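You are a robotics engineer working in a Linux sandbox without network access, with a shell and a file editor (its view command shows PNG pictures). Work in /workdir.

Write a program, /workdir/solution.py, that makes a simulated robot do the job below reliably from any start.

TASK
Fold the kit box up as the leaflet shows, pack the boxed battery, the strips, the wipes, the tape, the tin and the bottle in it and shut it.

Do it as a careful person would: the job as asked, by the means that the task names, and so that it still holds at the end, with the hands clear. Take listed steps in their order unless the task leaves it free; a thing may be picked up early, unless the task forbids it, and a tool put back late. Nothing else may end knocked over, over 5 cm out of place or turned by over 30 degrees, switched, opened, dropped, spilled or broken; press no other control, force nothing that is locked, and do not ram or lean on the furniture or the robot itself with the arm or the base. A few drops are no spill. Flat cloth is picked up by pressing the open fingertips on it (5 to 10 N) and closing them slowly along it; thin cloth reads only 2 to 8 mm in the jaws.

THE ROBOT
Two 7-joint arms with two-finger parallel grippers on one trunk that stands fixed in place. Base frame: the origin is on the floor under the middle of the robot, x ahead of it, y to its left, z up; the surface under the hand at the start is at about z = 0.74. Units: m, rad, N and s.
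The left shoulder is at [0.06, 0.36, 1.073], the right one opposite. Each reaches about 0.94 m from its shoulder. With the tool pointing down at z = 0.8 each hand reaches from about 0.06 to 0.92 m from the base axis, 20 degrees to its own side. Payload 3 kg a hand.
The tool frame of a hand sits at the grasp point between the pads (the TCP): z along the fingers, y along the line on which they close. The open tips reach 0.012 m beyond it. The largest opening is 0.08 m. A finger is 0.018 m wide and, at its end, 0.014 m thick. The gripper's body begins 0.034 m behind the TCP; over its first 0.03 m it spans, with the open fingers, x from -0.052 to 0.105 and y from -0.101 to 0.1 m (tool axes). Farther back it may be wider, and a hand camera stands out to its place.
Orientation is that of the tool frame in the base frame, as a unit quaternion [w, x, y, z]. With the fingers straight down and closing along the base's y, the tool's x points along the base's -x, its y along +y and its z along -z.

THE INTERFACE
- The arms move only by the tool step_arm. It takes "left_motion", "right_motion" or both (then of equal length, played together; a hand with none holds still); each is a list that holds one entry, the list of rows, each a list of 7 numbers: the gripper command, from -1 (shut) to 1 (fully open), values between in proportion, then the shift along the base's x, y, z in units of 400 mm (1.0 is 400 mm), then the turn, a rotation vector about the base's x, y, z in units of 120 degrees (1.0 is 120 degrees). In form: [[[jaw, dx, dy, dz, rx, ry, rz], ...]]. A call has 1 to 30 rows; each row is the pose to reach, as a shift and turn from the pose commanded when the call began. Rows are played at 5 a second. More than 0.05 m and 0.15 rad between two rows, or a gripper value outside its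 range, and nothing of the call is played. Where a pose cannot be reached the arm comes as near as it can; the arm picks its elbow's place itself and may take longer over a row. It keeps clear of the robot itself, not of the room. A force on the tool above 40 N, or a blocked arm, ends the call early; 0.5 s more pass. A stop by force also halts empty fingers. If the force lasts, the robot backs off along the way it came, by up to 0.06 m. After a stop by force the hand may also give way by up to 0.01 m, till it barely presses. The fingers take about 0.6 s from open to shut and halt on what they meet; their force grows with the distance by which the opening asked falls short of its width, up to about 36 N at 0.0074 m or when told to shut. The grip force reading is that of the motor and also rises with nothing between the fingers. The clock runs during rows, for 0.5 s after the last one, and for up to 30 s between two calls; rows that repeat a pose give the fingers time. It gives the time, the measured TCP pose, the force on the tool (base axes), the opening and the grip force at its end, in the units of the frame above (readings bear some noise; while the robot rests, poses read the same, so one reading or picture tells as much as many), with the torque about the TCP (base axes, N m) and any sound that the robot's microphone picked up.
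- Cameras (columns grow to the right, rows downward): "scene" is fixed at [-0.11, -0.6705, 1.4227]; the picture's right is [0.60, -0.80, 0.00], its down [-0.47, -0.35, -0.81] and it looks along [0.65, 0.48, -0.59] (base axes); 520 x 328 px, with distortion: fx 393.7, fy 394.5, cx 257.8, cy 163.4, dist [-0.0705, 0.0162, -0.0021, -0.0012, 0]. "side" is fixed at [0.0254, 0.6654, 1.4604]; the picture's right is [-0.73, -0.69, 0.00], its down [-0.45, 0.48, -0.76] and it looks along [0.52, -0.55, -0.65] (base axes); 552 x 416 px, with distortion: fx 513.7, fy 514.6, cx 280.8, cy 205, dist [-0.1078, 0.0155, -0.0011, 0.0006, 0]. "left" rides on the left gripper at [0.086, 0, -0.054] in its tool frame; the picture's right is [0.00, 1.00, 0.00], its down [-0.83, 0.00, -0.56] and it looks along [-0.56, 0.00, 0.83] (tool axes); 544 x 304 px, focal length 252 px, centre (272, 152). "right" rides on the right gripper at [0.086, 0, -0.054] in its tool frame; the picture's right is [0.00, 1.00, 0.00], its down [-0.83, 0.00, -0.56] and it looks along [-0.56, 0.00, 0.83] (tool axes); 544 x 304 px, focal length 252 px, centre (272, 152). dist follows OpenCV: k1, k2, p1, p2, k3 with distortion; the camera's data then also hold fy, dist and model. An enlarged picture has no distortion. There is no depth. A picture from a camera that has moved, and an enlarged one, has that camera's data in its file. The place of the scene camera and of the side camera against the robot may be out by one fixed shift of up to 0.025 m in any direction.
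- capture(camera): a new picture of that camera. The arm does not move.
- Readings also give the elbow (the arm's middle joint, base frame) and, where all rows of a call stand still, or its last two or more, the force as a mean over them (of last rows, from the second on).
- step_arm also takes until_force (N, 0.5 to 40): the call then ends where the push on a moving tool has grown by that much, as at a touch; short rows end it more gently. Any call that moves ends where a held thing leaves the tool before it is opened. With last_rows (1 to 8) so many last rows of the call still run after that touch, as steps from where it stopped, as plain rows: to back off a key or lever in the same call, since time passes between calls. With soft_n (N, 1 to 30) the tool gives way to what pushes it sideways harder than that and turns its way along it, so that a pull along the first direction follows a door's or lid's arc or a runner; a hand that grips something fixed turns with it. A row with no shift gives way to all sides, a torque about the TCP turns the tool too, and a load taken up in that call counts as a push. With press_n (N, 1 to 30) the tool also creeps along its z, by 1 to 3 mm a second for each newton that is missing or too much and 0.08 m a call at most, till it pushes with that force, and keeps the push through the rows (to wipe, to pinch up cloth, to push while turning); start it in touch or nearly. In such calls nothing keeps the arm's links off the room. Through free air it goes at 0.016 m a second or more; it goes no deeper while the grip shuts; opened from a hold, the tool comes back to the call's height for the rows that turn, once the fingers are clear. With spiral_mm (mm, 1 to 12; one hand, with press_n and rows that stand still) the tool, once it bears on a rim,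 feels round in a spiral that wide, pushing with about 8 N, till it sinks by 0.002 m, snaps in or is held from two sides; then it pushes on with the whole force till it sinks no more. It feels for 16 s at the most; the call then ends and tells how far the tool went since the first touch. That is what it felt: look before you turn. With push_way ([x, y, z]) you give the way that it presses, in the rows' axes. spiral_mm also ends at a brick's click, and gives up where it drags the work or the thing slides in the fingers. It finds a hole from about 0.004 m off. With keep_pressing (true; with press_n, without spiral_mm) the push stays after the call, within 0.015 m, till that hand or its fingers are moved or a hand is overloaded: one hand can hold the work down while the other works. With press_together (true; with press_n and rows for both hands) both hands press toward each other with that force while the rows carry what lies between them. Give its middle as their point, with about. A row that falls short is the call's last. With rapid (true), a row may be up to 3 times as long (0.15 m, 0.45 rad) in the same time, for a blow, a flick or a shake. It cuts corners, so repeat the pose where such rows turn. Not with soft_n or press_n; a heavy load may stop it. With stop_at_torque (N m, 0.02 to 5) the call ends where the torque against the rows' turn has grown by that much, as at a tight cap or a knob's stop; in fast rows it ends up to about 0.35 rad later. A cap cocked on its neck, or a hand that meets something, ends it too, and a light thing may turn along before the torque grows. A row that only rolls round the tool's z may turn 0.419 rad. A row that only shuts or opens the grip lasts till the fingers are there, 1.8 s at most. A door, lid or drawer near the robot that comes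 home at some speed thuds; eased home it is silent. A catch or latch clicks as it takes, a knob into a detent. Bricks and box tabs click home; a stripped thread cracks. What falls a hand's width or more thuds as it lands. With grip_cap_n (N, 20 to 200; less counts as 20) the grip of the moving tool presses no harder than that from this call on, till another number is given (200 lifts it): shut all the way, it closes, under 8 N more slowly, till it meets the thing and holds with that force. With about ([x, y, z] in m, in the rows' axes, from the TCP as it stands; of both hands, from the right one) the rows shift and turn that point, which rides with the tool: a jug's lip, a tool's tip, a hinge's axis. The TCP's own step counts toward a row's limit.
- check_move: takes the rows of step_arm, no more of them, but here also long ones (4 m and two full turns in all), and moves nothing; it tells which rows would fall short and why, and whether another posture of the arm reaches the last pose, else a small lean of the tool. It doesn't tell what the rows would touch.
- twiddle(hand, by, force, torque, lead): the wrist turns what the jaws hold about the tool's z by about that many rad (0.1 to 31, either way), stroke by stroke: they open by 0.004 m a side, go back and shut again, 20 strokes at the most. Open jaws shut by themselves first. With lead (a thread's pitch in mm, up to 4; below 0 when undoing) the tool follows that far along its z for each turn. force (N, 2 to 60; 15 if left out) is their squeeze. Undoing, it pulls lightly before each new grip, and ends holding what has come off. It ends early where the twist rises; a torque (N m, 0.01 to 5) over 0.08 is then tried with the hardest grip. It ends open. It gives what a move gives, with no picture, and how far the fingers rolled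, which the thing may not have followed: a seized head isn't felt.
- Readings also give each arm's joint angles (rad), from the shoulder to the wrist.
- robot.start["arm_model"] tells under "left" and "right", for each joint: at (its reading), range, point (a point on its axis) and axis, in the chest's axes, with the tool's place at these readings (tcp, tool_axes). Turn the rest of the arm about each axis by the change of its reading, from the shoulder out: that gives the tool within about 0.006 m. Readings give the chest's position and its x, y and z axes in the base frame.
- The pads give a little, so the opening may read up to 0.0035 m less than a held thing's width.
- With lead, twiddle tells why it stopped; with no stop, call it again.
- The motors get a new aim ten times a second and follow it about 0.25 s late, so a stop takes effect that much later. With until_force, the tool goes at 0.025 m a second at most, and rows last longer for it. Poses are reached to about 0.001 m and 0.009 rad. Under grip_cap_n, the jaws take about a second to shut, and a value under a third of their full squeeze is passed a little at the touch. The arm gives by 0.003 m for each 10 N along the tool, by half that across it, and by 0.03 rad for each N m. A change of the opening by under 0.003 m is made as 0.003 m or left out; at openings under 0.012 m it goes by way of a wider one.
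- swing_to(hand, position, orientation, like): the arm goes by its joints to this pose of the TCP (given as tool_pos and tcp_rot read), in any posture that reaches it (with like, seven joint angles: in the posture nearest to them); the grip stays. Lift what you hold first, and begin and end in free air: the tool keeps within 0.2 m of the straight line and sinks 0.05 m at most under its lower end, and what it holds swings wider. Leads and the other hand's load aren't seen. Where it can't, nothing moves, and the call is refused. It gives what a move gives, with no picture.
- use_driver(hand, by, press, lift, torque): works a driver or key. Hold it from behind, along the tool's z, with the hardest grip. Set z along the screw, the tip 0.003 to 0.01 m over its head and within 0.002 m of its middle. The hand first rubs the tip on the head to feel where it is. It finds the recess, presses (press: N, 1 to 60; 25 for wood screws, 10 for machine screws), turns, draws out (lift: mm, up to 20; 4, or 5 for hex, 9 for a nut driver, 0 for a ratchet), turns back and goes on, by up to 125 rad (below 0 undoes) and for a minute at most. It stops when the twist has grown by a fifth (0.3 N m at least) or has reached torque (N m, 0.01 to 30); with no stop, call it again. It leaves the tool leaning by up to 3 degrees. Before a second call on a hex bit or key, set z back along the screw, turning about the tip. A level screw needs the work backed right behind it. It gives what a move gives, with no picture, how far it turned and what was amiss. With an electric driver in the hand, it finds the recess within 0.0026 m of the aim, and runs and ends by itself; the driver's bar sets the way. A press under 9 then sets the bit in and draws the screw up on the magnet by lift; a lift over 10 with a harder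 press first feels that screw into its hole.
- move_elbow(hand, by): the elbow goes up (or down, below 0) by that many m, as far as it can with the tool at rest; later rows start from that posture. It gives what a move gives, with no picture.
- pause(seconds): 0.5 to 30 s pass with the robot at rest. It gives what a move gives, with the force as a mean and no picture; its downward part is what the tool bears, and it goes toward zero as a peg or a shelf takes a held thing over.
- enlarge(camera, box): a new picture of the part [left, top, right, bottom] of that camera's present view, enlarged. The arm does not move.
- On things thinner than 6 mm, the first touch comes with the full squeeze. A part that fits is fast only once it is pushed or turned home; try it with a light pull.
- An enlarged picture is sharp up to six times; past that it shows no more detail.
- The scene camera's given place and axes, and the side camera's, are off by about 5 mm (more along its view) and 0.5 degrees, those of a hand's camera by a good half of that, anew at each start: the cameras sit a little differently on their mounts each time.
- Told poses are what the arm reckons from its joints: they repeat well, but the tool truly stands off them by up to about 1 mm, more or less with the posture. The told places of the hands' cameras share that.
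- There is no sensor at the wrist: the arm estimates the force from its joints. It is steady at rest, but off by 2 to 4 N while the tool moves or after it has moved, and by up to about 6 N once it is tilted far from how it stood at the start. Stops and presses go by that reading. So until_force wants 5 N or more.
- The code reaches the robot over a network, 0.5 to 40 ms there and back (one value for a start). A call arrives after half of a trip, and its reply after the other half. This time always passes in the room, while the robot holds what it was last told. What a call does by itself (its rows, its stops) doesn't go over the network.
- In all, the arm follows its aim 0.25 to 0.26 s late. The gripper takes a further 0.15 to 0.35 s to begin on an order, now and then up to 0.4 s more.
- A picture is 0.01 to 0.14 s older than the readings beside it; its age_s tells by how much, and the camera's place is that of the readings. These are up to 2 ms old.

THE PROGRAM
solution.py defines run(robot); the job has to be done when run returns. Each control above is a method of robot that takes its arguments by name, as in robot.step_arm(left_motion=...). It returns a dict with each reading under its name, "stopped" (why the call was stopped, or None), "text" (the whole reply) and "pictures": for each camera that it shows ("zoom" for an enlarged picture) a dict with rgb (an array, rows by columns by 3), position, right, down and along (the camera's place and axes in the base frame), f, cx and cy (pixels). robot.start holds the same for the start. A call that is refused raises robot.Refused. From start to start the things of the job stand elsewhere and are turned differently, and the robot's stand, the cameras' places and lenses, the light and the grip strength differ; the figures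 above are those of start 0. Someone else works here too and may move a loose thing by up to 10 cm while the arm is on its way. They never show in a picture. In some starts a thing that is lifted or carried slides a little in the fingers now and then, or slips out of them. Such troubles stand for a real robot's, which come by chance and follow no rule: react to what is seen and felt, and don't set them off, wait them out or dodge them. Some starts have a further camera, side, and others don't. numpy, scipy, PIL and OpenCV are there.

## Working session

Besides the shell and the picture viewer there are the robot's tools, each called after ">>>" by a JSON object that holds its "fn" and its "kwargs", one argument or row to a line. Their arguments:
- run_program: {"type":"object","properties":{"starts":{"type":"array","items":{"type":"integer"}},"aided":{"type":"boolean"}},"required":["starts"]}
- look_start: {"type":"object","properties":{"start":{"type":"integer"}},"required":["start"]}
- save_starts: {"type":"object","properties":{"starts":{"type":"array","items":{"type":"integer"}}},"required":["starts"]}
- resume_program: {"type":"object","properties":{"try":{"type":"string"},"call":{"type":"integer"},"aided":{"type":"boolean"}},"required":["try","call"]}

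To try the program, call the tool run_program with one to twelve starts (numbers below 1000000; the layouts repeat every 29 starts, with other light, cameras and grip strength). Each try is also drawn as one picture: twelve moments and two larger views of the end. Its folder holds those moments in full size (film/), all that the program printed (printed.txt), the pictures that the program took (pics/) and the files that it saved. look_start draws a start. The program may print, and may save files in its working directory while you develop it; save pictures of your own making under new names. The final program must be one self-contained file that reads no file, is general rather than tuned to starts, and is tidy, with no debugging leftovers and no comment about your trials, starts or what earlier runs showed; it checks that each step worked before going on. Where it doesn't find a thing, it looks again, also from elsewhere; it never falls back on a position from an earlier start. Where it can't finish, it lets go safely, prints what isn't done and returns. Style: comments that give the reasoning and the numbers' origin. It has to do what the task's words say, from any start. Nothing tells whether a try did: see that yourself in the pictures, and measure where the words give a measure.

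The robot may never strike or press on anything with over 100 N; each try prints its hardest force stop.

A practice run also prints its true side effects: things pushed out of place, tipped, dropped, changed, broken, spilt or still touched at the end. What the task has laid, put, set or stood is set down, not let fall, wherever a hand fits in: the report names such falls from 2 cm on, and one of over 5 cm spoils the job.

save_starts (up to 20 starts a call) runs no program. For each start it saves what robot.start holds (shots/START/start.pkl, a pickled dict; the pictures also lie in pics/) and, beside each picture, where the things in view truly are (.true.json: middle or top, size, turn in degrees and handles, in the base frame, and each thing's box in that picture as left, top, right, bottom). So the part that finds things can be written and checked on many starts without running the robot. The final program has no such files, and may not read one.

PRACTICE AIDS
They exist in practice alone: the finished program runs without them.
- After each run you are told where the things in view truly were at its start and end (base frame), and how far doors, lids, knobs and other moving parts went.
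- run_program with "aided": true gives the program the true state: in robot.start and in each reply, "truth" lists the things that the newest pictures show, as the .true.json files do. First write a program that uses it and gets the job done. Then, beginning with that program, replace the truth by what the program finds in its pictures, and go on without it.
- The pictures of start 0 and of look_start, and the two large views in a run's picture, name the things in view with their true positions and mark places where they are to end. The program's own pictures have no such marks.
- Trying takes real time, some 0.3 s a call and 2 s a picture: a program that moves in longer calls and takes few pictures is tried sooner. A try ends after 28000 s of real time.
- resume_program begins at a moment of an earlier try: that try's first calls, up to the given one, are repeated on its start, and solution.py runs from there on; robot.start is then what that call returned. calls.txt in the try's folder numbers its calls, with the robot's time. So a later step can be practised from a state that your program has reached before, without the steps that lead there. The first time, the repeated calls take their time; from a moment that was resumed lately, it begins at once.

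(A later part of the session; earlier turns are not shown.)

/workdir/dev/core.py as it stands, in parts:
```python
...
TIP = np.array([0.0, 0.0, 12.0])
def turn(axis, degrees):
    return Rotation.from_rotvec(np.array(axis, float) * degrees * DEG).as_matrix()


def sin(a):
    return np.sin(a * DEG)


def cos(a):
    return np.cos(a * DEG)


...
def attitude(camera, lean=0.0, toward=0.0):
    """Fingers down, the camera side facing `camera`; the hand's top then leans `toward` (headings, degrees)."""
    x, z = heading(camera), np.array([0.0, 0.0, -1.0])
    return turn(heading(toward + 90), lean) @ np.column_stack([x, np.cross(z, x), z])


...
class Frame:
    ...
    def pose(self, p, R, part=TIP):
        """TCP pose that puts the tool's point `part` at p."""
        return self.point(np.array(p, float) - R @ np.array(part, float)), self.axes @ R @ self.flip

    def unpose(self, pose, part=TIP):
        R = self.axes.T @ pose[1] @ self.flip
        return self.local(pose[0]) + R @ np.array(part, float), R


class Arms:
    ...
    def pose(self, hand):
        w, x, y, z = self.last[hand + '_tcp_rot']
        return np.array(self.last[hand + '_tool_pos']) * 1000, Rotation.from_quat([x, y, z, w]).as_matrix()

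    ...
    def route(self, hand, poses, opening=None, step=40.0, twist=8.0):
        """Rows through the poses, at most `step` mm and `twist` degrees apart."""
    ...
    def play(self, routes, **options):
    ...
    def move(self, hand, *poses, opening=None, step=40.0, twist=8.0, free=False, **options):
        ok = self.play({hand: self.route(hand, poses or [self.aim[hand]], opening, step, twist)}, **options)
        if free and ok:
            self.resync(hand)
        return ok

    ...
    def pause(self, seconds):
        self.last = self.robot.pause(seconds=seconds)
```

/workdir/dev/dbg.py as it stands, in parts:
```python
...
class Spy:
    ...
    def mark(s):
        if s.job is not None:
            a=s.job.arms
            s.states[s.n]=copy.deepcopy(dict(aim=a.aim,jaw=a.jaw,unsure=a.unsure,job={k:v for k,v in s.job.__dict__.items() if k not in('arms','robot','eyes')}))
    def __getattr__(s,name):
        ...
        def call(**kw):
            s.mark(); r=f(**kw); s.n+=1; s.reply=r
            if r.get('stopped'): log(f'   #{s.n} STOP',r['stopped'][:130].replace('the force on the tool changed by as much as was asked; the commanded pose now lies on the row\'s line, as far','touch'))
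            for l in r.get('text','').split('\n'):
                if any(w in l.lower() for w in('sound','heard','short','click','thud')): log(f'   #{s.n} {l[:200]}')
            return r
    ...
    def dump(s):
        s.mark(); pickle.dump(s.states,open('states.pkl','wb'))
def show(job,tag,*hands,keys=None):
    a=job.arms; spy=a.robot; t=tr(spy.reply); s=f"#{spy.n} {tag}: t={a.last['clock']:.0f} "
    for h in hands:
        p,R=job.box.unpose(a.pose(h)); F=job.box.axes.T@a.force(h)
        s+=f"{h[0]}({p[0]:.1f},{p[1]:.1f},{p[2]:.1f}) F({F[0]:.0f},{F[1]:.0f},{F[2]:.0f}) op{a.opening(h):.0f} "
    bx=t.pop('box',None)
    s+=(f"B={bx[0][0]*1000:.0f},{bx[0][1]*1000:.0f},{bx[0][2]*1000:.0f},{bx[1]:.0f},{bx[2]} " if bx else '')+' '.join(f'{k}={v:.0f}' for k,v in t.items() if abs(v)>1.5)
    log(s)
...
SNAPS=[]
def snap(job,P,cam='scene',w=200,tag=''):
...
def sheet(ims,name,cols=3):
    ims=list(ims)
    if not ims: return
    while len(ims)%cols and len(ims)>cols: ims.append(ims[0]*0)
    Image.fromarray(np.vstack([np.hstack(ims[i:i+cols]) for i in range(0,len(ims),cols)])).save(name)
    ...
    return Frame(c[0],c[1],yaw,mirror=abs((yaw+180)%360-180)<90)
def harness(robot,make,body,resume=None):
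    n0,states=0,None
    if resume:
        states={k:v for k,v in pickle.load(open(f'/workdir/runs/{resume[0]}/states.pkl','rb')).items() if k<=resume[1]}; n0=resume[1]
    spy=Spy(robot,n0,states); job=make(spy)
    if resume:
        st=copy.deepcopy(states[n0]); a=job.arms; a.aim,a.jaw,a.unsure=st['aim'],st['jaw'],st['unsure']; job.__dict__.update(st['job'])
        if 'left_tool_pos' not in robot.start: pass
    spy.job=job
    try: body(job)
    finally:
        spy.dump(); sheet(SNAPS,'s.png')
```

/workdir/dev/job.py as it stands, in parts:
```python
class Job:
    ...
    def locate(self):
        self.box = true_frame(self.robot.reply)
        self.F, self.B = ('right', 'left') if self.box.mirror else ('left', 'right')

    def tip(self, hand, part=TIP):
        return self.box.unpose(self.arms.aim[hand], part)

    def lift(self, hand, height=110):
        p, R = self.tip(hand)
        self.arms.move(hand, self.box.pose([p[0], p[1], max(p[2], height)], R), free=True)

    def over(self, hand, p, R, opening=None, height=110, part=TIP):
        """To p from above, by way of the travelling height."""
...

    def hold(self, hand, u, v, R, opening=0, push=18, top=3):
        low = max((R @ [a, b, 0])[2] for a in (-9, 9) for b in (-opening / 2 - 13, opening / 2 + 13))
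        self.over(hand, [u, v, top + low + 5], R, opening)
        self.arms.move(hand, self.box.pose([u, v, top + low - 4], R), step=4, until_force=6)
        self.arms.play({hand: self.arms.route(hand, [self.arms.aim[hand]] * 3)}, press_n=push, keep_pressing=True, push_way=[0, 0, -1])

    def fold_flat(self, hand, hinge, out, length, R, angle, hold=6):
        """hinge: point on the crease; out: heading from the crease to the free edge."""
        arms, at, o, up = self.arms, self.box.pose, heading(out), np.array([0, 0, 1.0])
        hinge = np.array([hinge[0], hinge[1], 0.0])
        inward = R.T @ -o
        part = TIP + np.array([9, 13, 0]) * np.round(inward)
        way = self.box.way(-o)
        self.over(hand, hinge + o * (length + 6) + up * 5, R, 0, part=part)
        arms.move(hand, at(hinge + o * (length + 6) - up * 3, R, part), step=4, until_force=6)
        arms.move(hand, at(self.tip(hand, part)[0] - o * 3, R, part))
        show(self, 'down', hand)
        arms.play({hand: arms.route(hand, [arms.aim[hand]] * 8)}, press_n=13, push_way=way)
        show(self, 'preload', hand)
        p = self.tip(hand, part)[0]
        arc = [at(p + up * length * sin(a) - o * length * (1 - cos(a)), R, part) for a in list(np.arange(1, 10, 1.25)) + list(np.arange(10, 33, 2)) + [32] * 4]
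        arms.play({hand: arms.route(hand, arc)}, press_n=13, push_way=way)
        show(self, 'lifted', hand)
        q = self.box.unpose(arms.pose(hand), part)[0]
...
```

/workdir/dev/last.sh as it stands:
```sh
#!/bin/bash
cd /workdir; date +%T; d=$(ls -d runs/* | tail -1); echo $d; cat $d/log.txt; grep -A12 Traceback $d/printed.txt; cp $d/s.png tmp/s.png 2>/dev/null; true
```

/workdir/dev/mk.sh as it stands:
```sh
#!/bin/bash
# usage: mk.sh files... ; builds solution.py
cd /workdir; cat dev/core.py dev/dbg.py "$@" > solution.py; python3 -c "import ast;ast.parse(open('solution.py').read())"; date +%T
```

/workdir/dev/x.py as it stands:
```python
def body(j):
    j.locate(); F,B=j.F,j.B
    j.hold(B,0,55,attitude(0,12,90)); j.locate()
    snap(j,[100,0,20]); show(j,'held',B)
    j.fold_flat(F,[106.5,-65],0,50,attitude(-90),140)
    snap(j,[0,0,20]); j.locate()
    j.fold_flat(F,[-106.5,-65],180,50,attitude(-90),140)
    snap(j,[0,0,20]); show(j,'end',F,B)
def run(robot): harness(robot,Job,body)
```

>>> {"fn": "run_program", "kwargs": {
  "starts": [16],
  "aided": true
}}

```text
start 16: the program crashed; ended at 66 s after 32 calls; force stops 0; side effects: kitbox is still touched; picture: runs/016_start16/film.png
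truly, at the start (base frame, m): kit box middle [0.593, 0.012, 0.741], turned 180.0 degrees; boxed battery middle [0.48, 0.324, 0.748], turned 20.0 degrees; kit box inside top [0.593, 0.011, 0.743], turned 180.0 degrees; strips middle [0.586, -0.398, 0.748], turned 163.0 degrees; wipes middle [0.604, 0.345, 0.749], turned -67.0 degrees; tape middle [0.477, -0.376, 0.75], turned -120.0 degrees; tin middle [0.77, 0.323, 0.749], turned 167.0 degrees; bottle middle [0.746, -0.332, 0.749], turned 89.0 degrees; kit box lid flap middle [0.591, -0.315, 0.741], turned to 0.0 degrees (shut 90.0, open 0.0); kit box lid middle [0.592, -0.211, 0.741], turned to 0.0 degrees (shut 90.0, open 0.0); kit box left lid wing middle [0.713, -0.215, 0.741], turned to 0.0 degrees (shut 90.0, open 0.0); kit box right lid wing middle [0.47, -0.213, 0.741], turned to 0.0 degrees (shut 90.0, open 0.0); kit box back wall middle [0.592, -0.102, 0.741], turned to -0.0 degrees (shut 90.0, open 0.0); kit box inner wall middle [0.594, 0.183, 0.741], turned to -0.0 degrees (shut 90.0, open 0.0); kit box left back ear middle [0.724, -0.102, 0.741], turned to 0.0 degrees (shut 90.0, open 0.0); kit box right back ear middle [0.461, -0.101, 0.741], turned to 0.0 degrees (shut 90.0, open 0.0)
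truly, at the end (base frame, m): kit box middle [0.599, 0.013, 0.741], turned 178.0 degrees; boxed battery middle [0.48, 0.324, 0.748], turned 20.0 degrees; kit box inside top [0.599, 0.011, 0.743], turned 178.0 degrees; strips middle [0.586, -0.398, 0.748], turned 163.0 degrees; wipes middle [0.604, 0.345, 0.749], turned -67.0 degrees; tape middle [0.477, -0.376, 0.75], turned -120.0 degrees; tin middle [0.77, 0.323, 0.749], turned 167.0 degrees; bottle middle [0.746, -0.332, 0.749], turned 89.0 degrees; kit box back wall middle [0.595, -0.102, 0.741], turned to 0.1 degrees (shut 90.0, open 0.0); kit box left front ear middle [0.734, 0.123, 0.742], turned to 0.0 degrees (shut 90.0, open 0.0); kit box front wall middle [0.603, 0.127, 0.742], turned to 0.0 degrees (shut 90.0, open 0.0); kit box left side middle [0.731, 0.008, 0.742], turned to 0.1 degrees (shut 90.0, open 0.0); kit box wall top middle [0.604, 0.155, 0.742], turned to -0.0 degrees (shut 90.0, open 0.0); kit box right back ear middle [0.484, -0.097, 0.766], turned to -1.2 degrees (shut 90.0, open 0.0); kit box right side middle [0.488, 0.016, 0.766], turned to 79.8 degrees (shut 90.0, open 0.0); kit box inner wall middle [0.605, 0.183, 0.742], turned to -0.0 degrees (shut 90.0, open 0.0)
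truly, parts that move: kit box lid flap turns from 90 (shut) to 0 (open) degrees: 0 at the start, 0 to 0 on the way, 0 at the end; kit box lid turns from 90 (shut) to 0 (open) degrees: 0 at the start, -0.1 to 0 on the way, -0.1 at the end; kit box left lid wing turns from 90 (shut) to 0 (open) degrees: 0 at the start, 0 to 0 on the way, 0 at the end; kit box right lid wing turns from 90 (shut) to 0 (open) degrees: 0 at the start, 0 to 0 on the way, 0 at the end; kit box back wall turns from 90 (shut) to 0 (open) degrees: -0 at the start, -0 to 0.1 on the way, 0.1 at the end; kit box inner wall turns from 90 (shut) to 0 (open) degrees: -0 at the start, -0 to -0 on the way, -0 at the end; kit box left back ear turns from 90 (shut) to 0 (open) degrees: 0 at the start, 0 to 0.1 on the way, 0.1 at the end; kit box right back ear turns from 90 (shut) to 0 (open) degrees: 0 at the start, -4.5 to 0.2 on the way, -1.2 at the end
Traceback (most recent call last):
  File "solution.py", line 287, in run
    def run(robot): harness(robot,Job,body)
                    ~~~~~~~^^^^^^^^^^^^^^^^
  File "solution.py", line 213, in harness
    spy.dump(); sheet(SNAPS,'s.png')
    ~~~~~~~~^^
  File "solution.py", line 163, in dump
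    s.mark(); pickle.dump(s.states,open('states.pkl','wb'))
              ~~~~~~~~~~~^^^^^^^^^^^^^^^^^^^^^^^^^^^^^^^^^^
_pickle.PicklingError: Can't pickle <class '<run_path>.Frame'>: import of module '<run_path>' failed
```

```bash
cd /workdir; dev/last.sh
```

```text
19:14:25
runs/016_start16
   #3 STOP stopped in row 3 (right hand): the force on the tool changed by as much as was asked; the commanded pose now lies on the row's lin
#6 held: t=6 r(-0.1,55.8,3.8) F(6,4,17) op0 B=593,12,741,180,0 
   #9 STOP stopped in row 2 (left hand): the force on the tool changed by as much as was asked; the commanded pose now lies on the row's line
#10 down: t=12 l(173.0,-64.9,0.3) F(-0,-1,-0) op0 B=593,13,741,180,0 
#11 preload: t=14 l(166.3,-64.9,0.6) F(13,-2,3) op0 B=595,12,741,179,0 
#12 lifted: t=20 l(154.5,-67.0,25.1) F(11,-5,0) op0 B=599,12,741,178,0 Rs=29
#12 shift [ 99.09094144 -65.           0.        ]: t=20 B=599,12,741,178,0 Rs=29
#14 again: t=22 l(164.3,-64.7,1.1) F(1,0,1) op0 B=599,12,741,178,0 Rs=9
#15 60: t=26 l(144.1,-64.8,31.6) F(6,-0,-1) op0 B=599,12,741,178,0 Rs=50
#16 folded: t=28 l(84.3,-63.2,28.8) F(5,2,6) op0 B=599,12,741,178,0 RFe=-3 Rs=136 RBe=-3
#18 released: t=36 l(135.9,-65.1,36.9) F(-2,1,-1) op0 B=599,13,741,178,0 Rs=80
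   #22 STOP stopped in row 1 (left hand): the force on the tool changed by as much as was asked; the commanded pose now lies on the row's line
#23 down: t=42 l(-172.9,-65.1,6.5) F(-0,0,0) op0 B=599,13,741,178,0 Rs=80
#24 preload: t=44 l(-153.1,-64.3,6.6) F(-1,-1,-1) op0 B=599,13,741,178,0 Rs=80
#25 lifted: t=49 l(-86.4,-65.1,33.4) F(-2,-1,1) op0 B=599,13,741,178,0 Rs=80
#25 shift [-31.02381342 -65.           0.        ]: t=49 B=599,13,741,178,0 Rs=80
#27 again: t=51 l(-96.6,-65.1,3.3) F(-1,-1,4) op0 B=599,13,741,178,0 Rs=80
#28 60: t=55 l(-58.8,-65.2,32.7) F(-2,-0,-0) op0 B=599,13,741,178,0 Rs=80
#29 folded: t=58 l(-23.4,-66.8,32.8) F(-14,-3,9) op0 B=599,13,741,178,0 Rs=80
#31 released: t=66 l(-69.8,-65.3,36.4) F(-1,-1,1) op0 B=599,13,741,178,0 Rs=80
#32 end: t=66 l(-69.8,-65.3,36.4) F(-1,-1,1) op0 r(0.8,55.9,3.9) F(0,2,20) op0 B=599,13,741,178,0 Rs=80
Traceback (most recent call last):
  File "solution.py", line 287, in run
    def run(robot): harness(robot,Job,body)
                    ~~~~~~~^^^^^^^^^^^^^^^^
  File "solution.py", line 213, in harness
    spy.dump(); sheet(SNAPS,'s.png')
    ~~~~~~~~^^
  File "solution.py", line 163, in dump
    s.mark(); pickle.dump(s.states,open('states.pkl','wb'))
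```

```bash
cd /workdir; python3 - <<'E'
import re
s=open('dev/dbg.py').read()
s=s.replace("""s.states[s.n]=copy.deepcopy(dict(aim=a.aim,jaw=a.jaw,unsure=a.unsure,job={k:v for k,v in s.job.__dict__.items() if k not in('arms','robot','eyes')}))""",
"""s.states[s.n]=copy.deepcopy(dict(aim=a.aim,jaw=a.jaw,unsure=a.unsure,job={k:(('Frame',v.__dict__) if isinstance(v,Frame) else v) for k,v in s.job.__dict__.items() if k not in('arms','robot','eyes')}))""")
s=s.replace("""job.__dict__.update(st['job'])""","""job.__dict__.update({k:thaw(v) for k,v in st['job'].items()})""")
s=s.replace("def harness(","""def thaw(v):
    if isinstance(v,tuple) and len(v)==2 and isinstance(v[0],str) and v[0]=='Frame':
        f=Frame(0,0,0); f.__dict__.update(v[1]); return f
    return v
def harness(""")
s=s.replace("""r['stopped'][:130].replace('the force on the tool changed by as much as was asked; the commanded pose now lies on the row\\'s line, as far','touch')""","""'touch' if 'as much as was asked' in r['stopped'] else r['stopped'][:160]""")
s=s.replace("""    finally:
        spy.dump(); sheet(SNAPS,'s.png')""","""    finally:
        sheet(SNAPS,'s.png'); spy.dump()""")
open('dev/dbg.py','w').write(s)

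s=open('dev/job.py').read()
s=s.replace("""        self.arms.move(hand, self.box.pose([u, v, top + low - 4], R), step=4, until_force=6)
""","""        self.touch(hand, [u, v, top + low], R)
""")
s=s.replace("""        arms.move(hand, at(hinge + o * (length + 6) - up * 3, R, part), step=4, until_force=6)
""","""        self.touch(hand, hinge + o * (length + 6), R, part)
""")
s=s.replace("""    def hold(self""","""    def touch(self, hand, p, R, part=TIP):
        for _ in range(3):
            if self.arms.move(hand, self.box.pose(np.array(p) - [0, 0, 3], R, part), step=4, until_force=7):
                return False
            if self.box.unpose(self.arms.pose(hand), part)[0][2] < p[2] + 1.5:
                return True
        return False

    def hold(self""")
s+='''
    def sweep_ear(self, hand, su, sv, R, angle=152, hold=6):
        at = self.box.pose
        hinge, r = np.array([su * 112.5, sv * 85.7, 0]), 38

        def place(a):
            along = np.array([-su * sin(a), sv * cos(a), 0])
            normal = np.array([-su * cos(a), -sv * sin(a), 0])
            reach = np.abs(R.T @ normal) @ [9, 13, 0] + 1.5
            return hinge + along * r - normal * reach + [0, 0, 26]
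        self.over(hand, place(0) + [su * 10, 0, 0], R, 0, height=75)
        self.arms.move(hand, *[at(place(a), R) for a in np.linspace(0, angle, 13)])
        show(self, 'ear', hand)
        self.arms.pause(hold)
        self.arms.move(hand, *[at(place(a), R) for a in (angle - 20, angle - 40, angle - 60, 75)], at(place(75) + [0, 0, 50], R), free=True)
        show(self, 'ear released', hand)
'''
open('dev/job.py','w').write(s)
open('dev/x.py','w').write('''def body(j):
    j.locate(); F,B=j.F,j.B
    j.hold(B,0,55,attitude(0,12,90)); j.locate()
    snap(j,[100,0,20]); show(j,'held',B)
    j.fold_flat(F,[106.5,-65],0,50,attitude(-90),146)
    j.locate()
    j.fold_flat(F,[-106.5,-65],180,50,attitude(-90),146)
    snap(j,[0,0,20]); show(j,'sides',F,B)
    j.hold(B,0,240,attitude(0,10,90)); j.locate()
    snap(j,[0,0,20],'side'); show(j,'held lid',F,B)
    for su,sv in((1,-1),(-1,-1),(-1,1),(1,1)):
        j.sweep_ear(F,su,sv,attitude(-90)); j.locate()
    j.over(F,[0,-200,150],attitude(-90))
    snap(j,[0,0,20]); show(j,'ears',F,B);snap(j,[0,0,20],'side'); show(j,'ears',F,B)
def run(robot): harness(robot,Job,body)
''')
E
dev/mk.sh dev/job.py dev/x.py; python3 - <<'E'
import json,glob
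zs=set()
for f in sorted(glob.glob('/workdir/shots/*/pics/*scene.true.json')):
    t=json.load(open(f)); t=t['things'] if isinstance(t,dict) else t
    for x in t:
        if x['name']=='kit box': zs.add(x['centre'][2])
print(zs)
E
```

```text
19:17:41
{0.741, 0.742}
```

>>> {"fn": "run_program", "kwargs": {
  "starts": [16],
  "aided": true
}}

```text
start 16: the program ran to its end; ended at 128 s after 63 calls; force stops 2, the hardest at 40 N; side effects: kitbox lid is still touched; picture: runs/017_start16/film.png
truly, at the start (base frame, m): kit box middle [0.593, 0.012, 0.741], turned 180.0 degrees; boxed battery middle [0.48, 0.324, 0.748], turned 20.0 degrees; kit box inside top [0.593, 0.011, 0.743], turned 180.0 degrees; strips middle [0.586, -0.398, 0.748], turned 163.0 degrees; wipes middle [0.604, 0.345, 0.749], turned -67.0 degrees; tape middle [0.477, -0.376, 0.75], turned -120.0 degrees; tin middle [0.77, 0.323, 0.749], turned 167.0 degrees; bottle middle [0.746, -0.332, 0.749], turned 89.0 degrees; kit box lid flap middle [0.591, -0.315, 0.741], turned to 0.0 degrees (shut 90.0, open 0.0); kit box lid middle [0.592, -0.211, 0.741], turned to 0.0 degrees (shut 90.0, open 0.0); kit box left lid wing middle [0.713, -0.215, 0.741], turned to 0.0 degrees (shut 90.0, open 0.0); kit box right lid wing middle [0.47, -0.213, 0.741], turned to 0.0 degrees (shut 90.0, open 0.0); kit box back wall middle [0.592, -0.102, 0.741], turned to -0.0 degrees (shut 90.0, open 0.0); kit box inner wall middle [0.594, 0.183, 0.741], turned to -0.0 degrees (shut 90.0, open 0.0); kit box left back ear middle [0.724, -0.102, 0.741], turned to 0.0 degrees (shut 90.0, open 0.0); kit box right back ear middle [0.461, -0.101, 0.741], turned to 0.0 degrees (shut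 90.0, open 0.0)
truly, at the end (base frame, m): kit box middle [0.633, -0.006, 0.741], turned 172.0 degrees; boxed battery middle [0.48, 0.324, 0.748], turned 20.0 degrees; kit box inside top [0.632, -0.008, 0.743], turned 172.0 degrees; strips middle [0.586, -0.398, 0.748], turned 163.0 degrees; wipes middle [0.604, 0.345, 0.749], turned -67.0 degrees; tape middle [0.477, -0.376, 0.75], turned -120.0 degrees; tin middle [0.77, 0.323, 0.749], turned 167.0 degrees; bottle middle [0.746, -0.332, 0.749], turned 89.0 degrees; kit box lid middle [0.601, -0.227, 0.741], turned to 0.0 degrees (shut 90.0, open 0.0); kit box lid flap middle [0.587, -0.331, 0.742], turned to 0.7 degrees (shut 90.0, open 0.0); kit box right lid wing middle [0.481, -0.214, 0.742], turned to 0.6 degrees (shut 90.0, open 0.0); kit box back wall middle [0.617, -0.119, 0.741], turned to -0.0 degrees (shut 90.0, open 0.0); kit box left lid wing middle [0.721, -0.247, 0.742], turned to 0.8 degrees (shut 90.0, open 0.0); kit box right back ear middle [0.507, -0.103, 0.766], turned to -1.2 degrees (shut 90.0, open 0.0); kit box inner wall middle [0.656, 0.163, 0.742], turned to 1.1 degrees (shut 90.0, open 0.0); kit box wall top middle [0.652, 0.135, 0.742], turned to 0.6 degrees (shut 90.0, open 0.0)
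truly, parts that move: kit box lid flap turns from 90 (shut) to 0 (open) degrees: 0 at the start, 0 to 0.8 on the way, 0.7 at the end; kit box lid turns from 90 (shut) to 0 (open) degrees: 0 at the start, -0.1 to 0.1 on the way, 0 at the end; kit box left lid wing turns from 90 (shut) to 0 (open) degrees: 0 at the start, 0 to 0.8 on the way, 0.8 at the end; kit box right lid wing turns from 90 (shut) to 0 (open) degrees: 0 at the start, 0 to 0.7 on the way, 0.6 at the end; kit box back wall turns from 90 (shut) to 0 (open) degrees: -0 at the start, -0.1 to 0.1 on the way, -0 at the end; kit box inner wall turns from 90 (shut) to 0 (open) degrees: -0 at the start, -0 to 1.1 on the way, 1.1 at the end; kit box left back ear turns from 90 (shut) to 0 (open) degrees: 0 at the start, 0 to 1 on the way, 1 at the end; kit box right back ear turns from 90 (shut) to 0 (open) degrees: 0 at the start, -10.9 to 0.3 on the way, -1.2 at the end
```

```bash
cd /workdir; dev/last.sh
```

```text
19:21:54
runs/017_start16
#6 held: t=6 r(-0.5,55.2,4.0) F(5,4,17) op0 B=593,12,741,180,0 
   #9 STOP touch
#10 down: t=12 l(172.6,-64.3,0.5) F(2,-1,3) op0 B=593,13,741,180,0 
#11 preload: t=14 l(166.2,-65.5,0.5) F(11,-2,4) op0 B=595,12,741,179,0 
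#12 lifted: t=19 l(154.7,-67.2,25.1) F(11,-6,0) op0 B=599,12,741,178,0 Rs=30
#12 shift [ 99.30932051 -65.           0.        ]: t=19 B=599,12,741,178,0 Rs=30
#14 again: t=22 l(164.3,-65.3,1.4) F(1,0,1) op0 B=599,12,741,178,0 Rs=9
#15 60: t=26 l(143.6,-65.5,32.2) F(5,-1,-1) op0 B=599,12,741,178,0 Rs=50
#16 folded: t=28 l(83.4,-63.8,27.2) F(7,1,9) op0 B=599,12,741,178,0 RFe=-6 Rs=138 RBe=-6
#18 released: t=36 l(135.9,-65.1,37.1) F(-2,-1,-0) op0 B=599,12,741,178,0 Rs=82
   #20 STOP stopped in row 4 (left hand): the force on the tool passed its limit at 40 N (the readings are from after the stop); the commanded pose is now the measured one
   #21 STOP touch
   #22 STOP touch
   #23 STOP touch
#24 down: t=44 l(-172.0,-64.6,9.6) F(-1,-2,-1) op0 B=599,12,741,178,0 Rs=82
#25 preload: t=46 l(-149.7,-64.9,9.5) F(-2,1,1) op0 B=599,12,741,178,0 Rs=82
#26 lifted: t=52 l(-84.0,-64.7,36.3) F(-1,-1,0) op0 B=599,12,741,178,0 Rs=82
#26 shift [-28.6019512 -65.          0.       ]: t=52 B=599,12,741,178,0 Rs=82
#28 again: t=54 l(-93.8,-65.2,3.4) F(-0,0,5) op0 B=599,12,741,178,0 Rs=82
#29 60: t=58 l(-57.0,-64.8,33.0) F(-1,-1,-1) op0 B=599,12,741,178,0 Rs=82
#30 folded: t=60 l(-19.9,-66.4,32.8) F(-19,-1,12) op0 B=598,12,741,178,0 Rs=82
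#32 released: t=68 l(-65.7,-64.4,36.9) F(0,1,0) op0 B=598,12,741,178,0 Rs=82
#33 sides: t=68 l(-65.7,-64.4,36.9) F(0,1,0) op0 r(-0.3,54.8,6.0) F(-1,-1,0) op0 B=598,12,741,178,0 Rs=82
   #34 right hand out of reach, approached as far as the arm can: row 3 (row 3: the arm would meet the other arm; short by 0.018 m and 0.0 rad)
#39 held lid: t=73 l(-67.1,-65.4,37.8) F(0,1,0) op0 r(-1.1,240.1,3.7) F(6,-0,19) op0 B=598,12,741,178,0 
   #42 STOP stopped in row 10 (right hand): the force on the tool passed its limit at 40 N (the readings are from after the stop); the commanded pose is now the measured on
#42 ear: t=79 l(73.5,-107.3,26.3) F(0,1,-1) op0 B=629,-6,742,173,0 RFe=11 Rs=98
#44 ear released: t=87 l(79.7,-109.8,76.3) F(-0,1,-0) op0 B=633,-6,742,172,0 RFe=7 Rs=82
#47 ear: t=94 l(-79.2,-60.3,25.6) F(0,-1,0) op0 B=633,-6,741,172,0 
#49 ear released: t=102 l(-78.3,-108.9,75.6) F(-0,-0,-0) op0 B=633,-6,741,172,0 
   #50 left hand out of reach, approached as far as the arm can: row 6 (row 6: the arm is stretched; short by 0.04 m and 0.0 rad)
   #51 left hand out of reach, approached as far as the arm can: row 1 (row 1: the arm is stretched; short by 0.021 m and 0.0 rad)
   #52 left hand out of reach, approached as far as the arm can: row 1 (row 1: the arm is stretched; short by 0.028 m and 0.0 rad)
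#52 ear: t=106 l(-115.9,50.0,72.8) F(-2,-1,1) op0 B=633,-6,741,172,0 
   #54 left hand out of reach, approached as far as the arm can: row 2 (row 2: the arm is stretched; short by 0.008 m and 0.0 rad)
#54 ear released: t=114 l(-108.2,67.3,74.0) F(0,-1,-1) op0 B=633,-6,741,172,0 
   #55 left hand out of reach, approached as far as the arm can: row 6 (row 6: the arm would meet the other arm; short by 0.009 m and 0.0 rad)
   #56 left hand out of reach, approached as far as the arm can: row 1 (row 1: the arm would meet the other arm; short by 0.023 m and 0.0 rad)
   #57 left hand out of reach, approached as far as the arm can: row 1 (row 1: the arm would meet the other arm; short by 0.027 m and 0.0 rad)
#57 ear: t=117 l(59.5,105.8,73.5) F(-1,-0,1) op0 B=633,-6,742,172,0 Rs=82
   #59 left hand out of reach, approached as far as the arm can: row 1 (row 1: the arm would meet the other arm; short by 0.014 m and 0.0 rad)
#59 ear released: t=124 l(59.5,105.6,73.4) F(-1,-0,1) op0 B=633,-6,741,172,0 Rs=82
   #60 left hand out of reach, approached as far as the arm can: row 1 (row 1: the arm would meet the other arm; short by 0.003 m and 0.0 rad)
#62 ears: t=128 l(-0.3,-199.7,150.9) F(-1,1,-0) op0 r(4.0,231.3,4.8) F(-2,2,6) op0 B=633,-6,741,172,0 
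#63 ears: t=128 l(-0.3,-199.7,150.9) F(-1,1,-0) op0 r(4.0,231.3,4.8) F(-2,2,6) op0 B=633,-6,741,172,0 
```

```bash
cd /workdir; cat runs/017_start16/calls.txt | cut -c1-220 | sed -n 18,45p; ls runs/017_start16/film
```

```text
18 36.0 s step_arm
19 38.6 s step_arm
20 40.1 s step_arm
21 41.2 s step_arm
22 42.4 s step_arm
23 43.4 s step_arm
24 44.1 s step_arm
25 46.2 s step_arm
26 51.5 s step_arm
27 52.6 s step_arm
28 53.8 s step_arm
29 57.7 s step_arm
30 60.2 s step_arm
31 66.7 s pause
32 68.0 s step_arm
33 68.0 s enlarge
34 69.1 s step_arm
35 71.0 s step_arm
36 71.9 s step_arm
37 73.0 s step_arm
38 73.1 s capture
39 73.1 s enlarge
40 75.7 s step_arm
41 76.7 s step_arm
42 79.0 s step_arm
43 85.6 s pause
44 87.3 s step_arm
45 90.1 s step_arm
00_0s.png
01_6s.png
02_19s.png
03_26s.png
04_40s.png
05_52s.png
06_67s.png
07_79s.png
08_91s.png
09_101s.png
10_113s.png
11_128s.png
```

View /workdir/runs/017_start16/film.png

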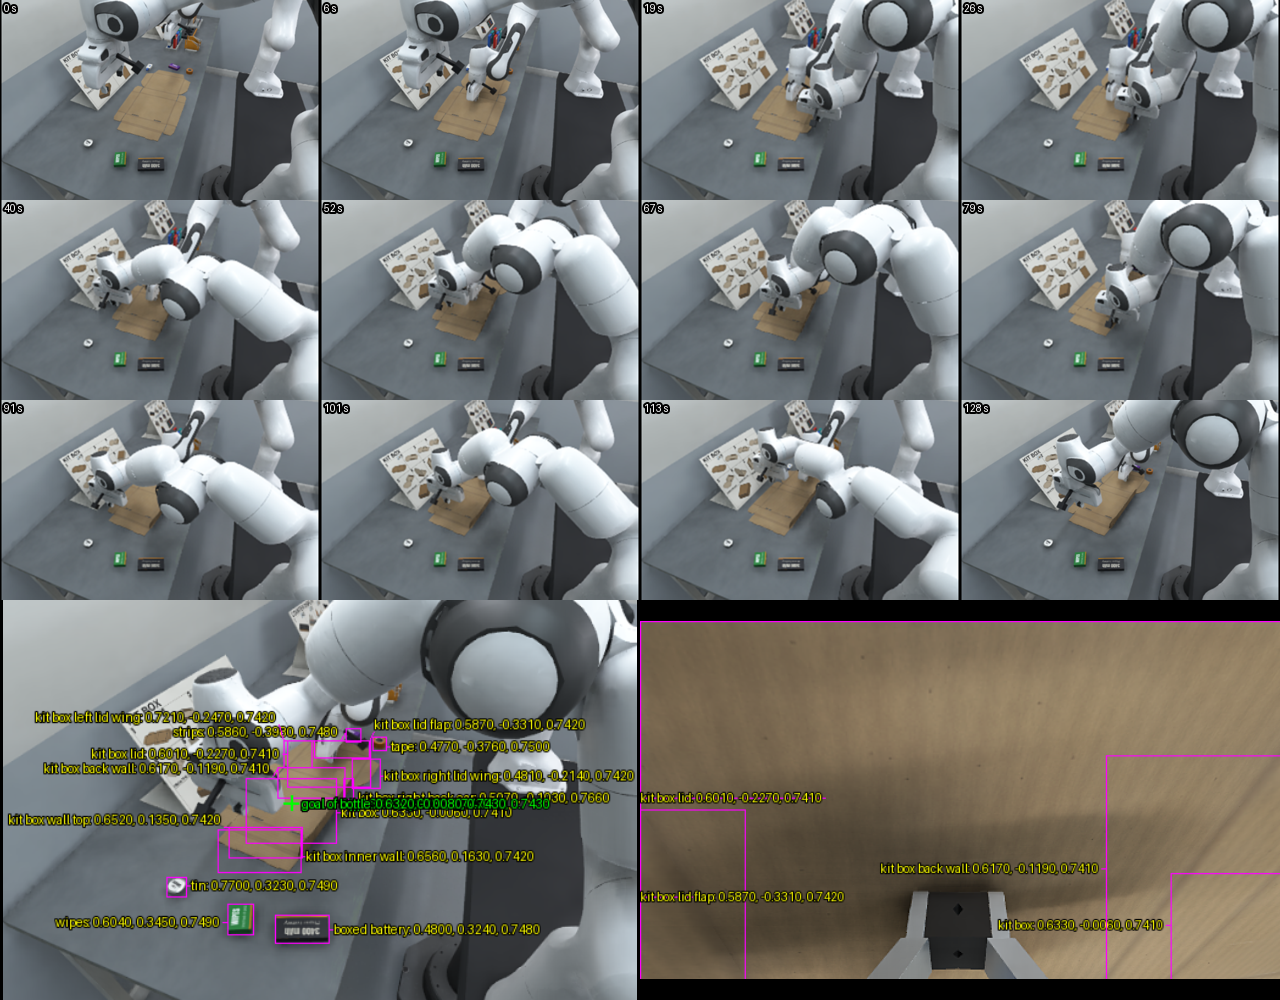

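```bash
cd /workdir
ls tmp; cat dev/layouts.py; python3 - <<'E'
import json
t=json.load(open('/workdir/shots/16/pics/000_scene.true.json')); t=t['things'] if isinstance(t,dict) else t
for x in t: print({k:v for k,v in x.items() if k in('name','centre','top','size','yaw')})
E
```

```text
l.png
lfull.png
m1.png
o.png
s.png
t.png
import pickle,json,numpy as np,cv2
from PIL import Image
def remap(c,X,Y,z):
    P=np.stack([X,Y,X*0+z],-1)-np.array(c['position']); Z=P@np.array(c['along']); x=(P@np.array(c['right']))/Z; y=(P@np.array(c['down']))/Z
    if 'dist' in c:
        k1,k2,p1,p2,k3=c['dist']; r=np.minimum(x*x+y*y,2); k=1+k1*r+k2*r*r
        x,y=x*k+2*p1*x*y+p2*(r+2*x*x),y*k+p1*(r+2*y*y)+2*p2*x*y
    return cv2.remap(np.array(c['rgb'],np.uint8),(c['cx']+c['f']*x-.5).astype('f4'),(c['cy']+c.get('fy',c['f'])*y-.5).astype('f4'),cv2.INTER_LINEAR)
X,Y=np.meshgrid(np.arange(1.05,0.1,-0.005),np.arange(0.65,-0.7,-0.005),indexing='ij')
ims=[]
for s in range(29):
    d=pickle.load(open(f'shots/{s}/start.pkl','rb'))
    im=remap(d['pictures']['scene'],X,Y,0.74)
    for x in (0.3,0.5,0.7,0.9): im[int((1.05-x)/.005),::4]=(255,0,0)
    cv2.putText(im,str(s),(3,14),0,0.5,(255,255,0),2); ims.append(im)
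ims.append(ims[0]*0)
Image.fromarray(np.vstack([np.hstack(ims[i:i+6]) for i in range(0,30,6)])).save('tmp/l.png')
{'name': 'kit box', 'centre': [0.593, 0.012, 0.741], 'size': [0.213, 0.178, 0.003], 'yaw': 180.0}
{'name': 'boxed battery', 'centre': [0.48, 0.324, 0.748], 'size': [0.102, 0.048, 0.017], 'yaw': 20.0}
{'name': 'kit box inside', 'top': [0.593, 0.011, 0.743], 'size': [0.186, 0.141], 'yaw': 180.0}
{'name': 'strips', 'centre': [0.586, -0.398, 0.748], 'size': [0.07, 0.04, 0.016], 'yaw': 163.0}
{'name': 'wipes', 'centre': [0.604, 0.345, 0.749], 'size': [0.058, 0.046, 0.018], 'yaw': -67.0}
{'name': 'tape', 'centre': [0.477, -0.376, 0.75], 'size': [0.044, 0.044, 0.02], 'yaw': -120.0}
{'name': 'tin', 'centre': [0.77, 0.323, 0.749], 'size': [0.04, 0.04, 0.018], 'yaw': 167.0}
{'name': 'bottle', 'centre': [0.746, -0.332, 0.749], 'size': [0.07, 0.03, 0.018], 'yaw': 89.0}
{'name': 'kit box lid flap', 'centre': [0.591, -0.315, 0.741]}
{'name': 'kit box lid', 'centre': [0.592, -0.211, 0.741]}
{'name': 'kit box left lid wing', 'centre': [0.713, -0.215, 0.741]}
{'name': 'kit box right lid wing', 'centre': [0.47, -0.213, 0.741]}
{'name': 'kit box back wall', 'centre': [0.592, -0.102, 0.741]}
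{'name': 'kit box inner wall', 'centre': [0.594, 0.183, 0.741]}
{'name': 'kit box left back ear', 'centre': [0.724, -0.102, 0.741]}
{'name': 'kit box right back ear', 'centre': [0.461, -0.101, 0.741]}
```

View /workdir/tmp/l.png

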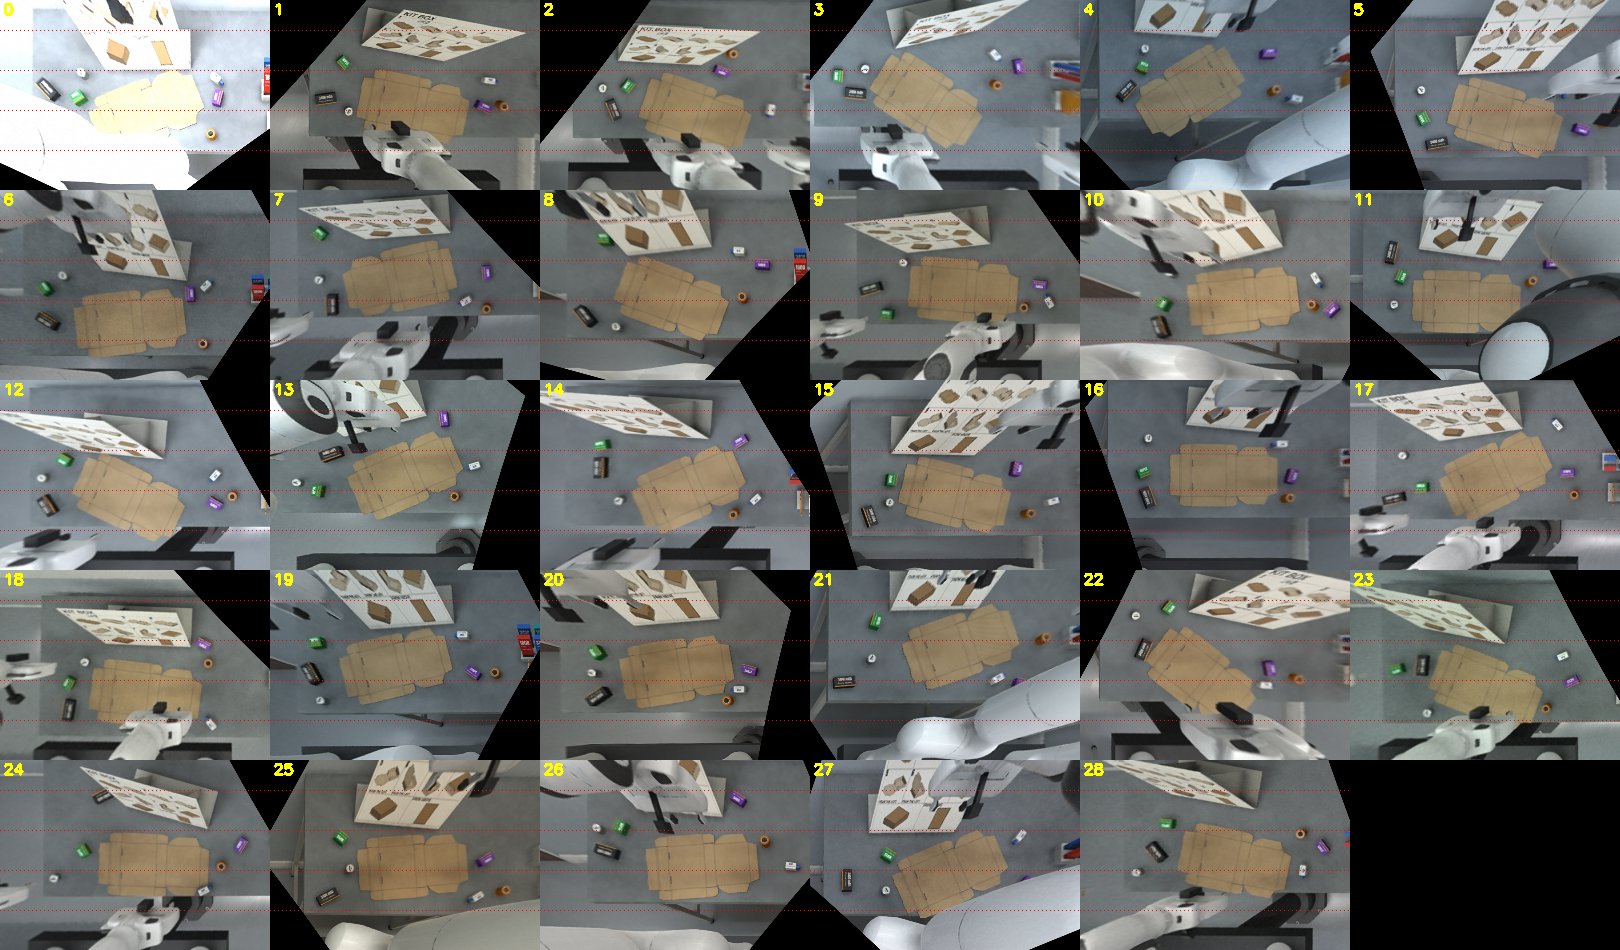

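```bash
cd /workdir; python3 - <<'E'
s=open('dev/job.py').read()
s=s[:s.index('    def sweep_ear')]
s=s.replace("push=18","push=25")
s+='''
    def drag(self, hand, goal):
        arms, R, spot = self.arms, attitude(0), [0, 45, 3]
        self.hold(hand, 0, 45, R, opening=80, push=9)
        z = self.tip(hand)[0][2]
        arms.play({hand: arms.route(hand, [goal.pose([0, 45, z], R)] * 2, step=10, twist=3)}, press_n=9, push_way=[0, 0, -1])
        show(self, 'dragged', hand)
        self.box = goal
        self.lift(hand, 30)

    def fold_ear(self, hand, su, sv, angle=150, hold=6):
        arms, at = self.arms, self.box.pose
        tilt = turn([0, 1, 0], su * 4)
        foot = np.array([su * 106.5, sv * 85.7, 1.5])

        def grip(a, h=31):
            spin = turn([0, 0, 1], su * sv * a)
            return at(foot + tilt @ (spin @ [0, sv * 38, 0] + [0, 0, h]), tilt @ spin @ attitude(-90 * su * sv))
        p, R = self.box.unpose(grip(0))
        self.over(hand, p, R, 40, height=75)
        arms.move(hand, opening=0, grip_cap_n=20)
        show(self, 'pinched', hand)
        arms.move(hand, *[grip(a) for a in np.linspace(0, angle, 20)[1:]])
        show(self, 'ear', hand)
        arms.pause(hold)
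        arms.move(hand, *[grip(a) for a in np.linspace(angle, 90, 9)[1:]])
        arms.move(hand, opening=30)
        arms.move(hand, grip(90, 80), free=True)
        show(self, 'ear released', hand)
'''
open('dev/job.py','w').write(s)
open('dev/x.py','w').write('''def body(j):
    j.locate(); F,B=j.F,j.B
    snap(j,[0,0,20]); j.drag(B,Frame(530,30,180)); j.locate()
    j.hold(B,0,55,attitude(0,12,90)); j.locate()
    snap(j,[100,0,20]); show(j,'held',B)
    j.fold_flat(F,[106.5,-65],0,50,attitude(-90),140)
    j.locate()
    j.fold_flat(F,[-106.5,-65],180,50,attitude(-90),140)
    snap(j,[0,0,20]); show(j,'sides',F,B)
    j.over(F,[0,-200,110],attitude(0))
    j.hold(B,0,215,attitude(0,10,90)); j.locate()
    snap(j,[0,0,20],'side'); show(j,'held lid',F,B)
    for su in(1,-1):
        j.fold_ear(F,su,-1); j.locate()
    j.hold(F,0,-170,attitude(0,10,-90)); j.locate()
    snap(j,[0,0,20]); show(j,'held front',F,B)
    for su in(1,-1):
        j.fold_ear(B,su,1); j.locate()
    snap(j,[0,0,20]); show(j,'ears',F,B);snap(j,[0,0,20],'side'); show(j,'ears',F,B)
def run(robot): harness(robot,Job,body)
''')
E
dev/mk.sh dev/job.py dev/x.py
```

```text
19:26:28
```

>>> {"fn": "run_program", "kwargs": {
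  "starts": [16],
  "aided": true
}}

```text
start 16: the program ran to its end; ended at 186 s after 89 calls; force stops 0; side effects: kitbox inner is still touched; picture: runs/018_start16/film.png
truly, at the start (base frame, m): kit box middle [0.593, 0.012, 0.741], turned 180.0 degrees; boxed battery middle [0.48, 0.324, 0.748], turned 20.0 degrees; kit box inside top [0.593, 0.011, 0.743], turned 180.0 degrees; strips middle [0.586, -0.398, 0.748], turned 163.0 degrees; wipes middle [0.604, 0.345, 0.749], turned -67.0 degrees; tape middle [0.477, -0.376, 0.75], turned -120.0 degrees; tin middle [0.77, 0.323, 0.749], turned 167.0 degrees; bottle middle [0.746, -0.332, 0.749], turned 89.0 degrees; kit box lid flap middle [0.591, -0.315, 0.741], turned to 0.0 degrees (shut 90.0, open 0.0); kit box lid middle [0.592, -0.211, 0.741], turned to 0.0 degrees (shut 90.0, open 0.0); kit box left lid wing middle [0.713, -0.215, 0.741], turned to 0.0 degrees (shut 90.0, open 0.0); kit box right lid wing middle [0.47, -0.213, 0.741], turned to 0.0 degrees (shut 90.0, open 0.0); kit box back wall middle [0.592, -0.102, 0.741], turned to -0.0 degrees (shut 90.0, open 0.0); kit box inner wall middle [0.594, 0.183, 0.741], turned to -0.0 degrees (shut 90.0, open 0.0); kit box left back ear middle [0.724, -0.102, 0.741], turned to 0.0 degrees (shut 90.0, open 0.0); kit box right back ear middle [0.461, -0.101, 0.741], turned to 0.0 degrees (shut 90.0, open 0.0)
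truly, at the end (base frame, m): kit box middle [0.583, 0.017, 0.742], turned 180.0 degrees; boxed battery middle [0.48, 0.324, 0.748], turned 20.0 degrees; kit box inside top [0.583, 0.015, 0.743], turned 180.0 degrees; wipes middle [0.604, 0.345, 0.749], turned -67.0 degrees; tape middle [0.477, -0.376, 0.75], turned -120.0 degrees; tin middle [0.77, 0.323, 0.749], turned 167.0 degrees; bottle middle [0.746, -0.332, 0.749], turned 89.0 degrees; kit box inner wall middle [0.583, 0.187, 0.741], turned to 0.3 degrees (shut 90.0, open 0.0); kit box wall top middle [0.583, 0.16, 0.741], turned to -0.2 degrees (shut 90.0, open 0.0); kit box front wall middle [0.583, 0.131, 0.742], turned to -0.0 degrees (shut 90.0, open 0.0); kit box left back ear middle [0.666, -0.07, 0.771], turned to 87.1 degrees (shut 90.0, open 0.0); kit box left side middle [0.694, 0.017, 0.766], turned to 79.7 degrees (shut 90.0, open 0.0); kit box left front ear middle [0.665, 0.104, 0.771], turned to 86.9 degrees (shut 90.0, open 0.0); kit box right front ear middle [0.501, 0.105, 0.771], turned to 86.6 degrees (shut 90.0, open 0.0); kit box back wall middle [0.582, -0.097, 0.742], turned to -0.0 degrees (shut 90.0, open 0.0); kit box right back ear middle [0.499, -0.07, 0.771], turned to 87.0 degrees (shut 90.0, open 0.0)
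truly, parts that move: kit box lid flap turns from 90 (shut) to 0 (open) degrees: 0 at the start, 0 to 0.1 on the way, 0.1 at the end; kit box lid turns from 90 (shut) to 0 (open) degrees: 0 at the start, -0.2 to 0.1 on the way, 0 at the end; kit box left lid wing turns from 90 (shut) to 0 (open) degrees: 0 at the start, 0 to 0.1 on the way, 0.1 at the end; kit box right lid wing turns from 90 (shut) to 0 (open) degrees: 0 at the start, 0 to 0.2 on the way, 0.2 at the end; kit box back wall turns from 90 (shut) to 0 (open) degrees: -0 at the start, -0.1 to 0.2 on the way, -0 at the end; kit box inner wall turns from 90 (shut) to 0 (open) degrees: -0 at the start, -0 to 0.4 on the way, 0.3 at the end; kit box left back ear turns from 90 (shut) to 0 (open) degrees: 0 at the start, -2.7 to 148.3 on the way, 87.1 at the end; kit box right back ear turns from 90 (shut) to 0 (open) degrees: 0 at the start, -5.9 to 148.2 on the way, 87 at the end
```

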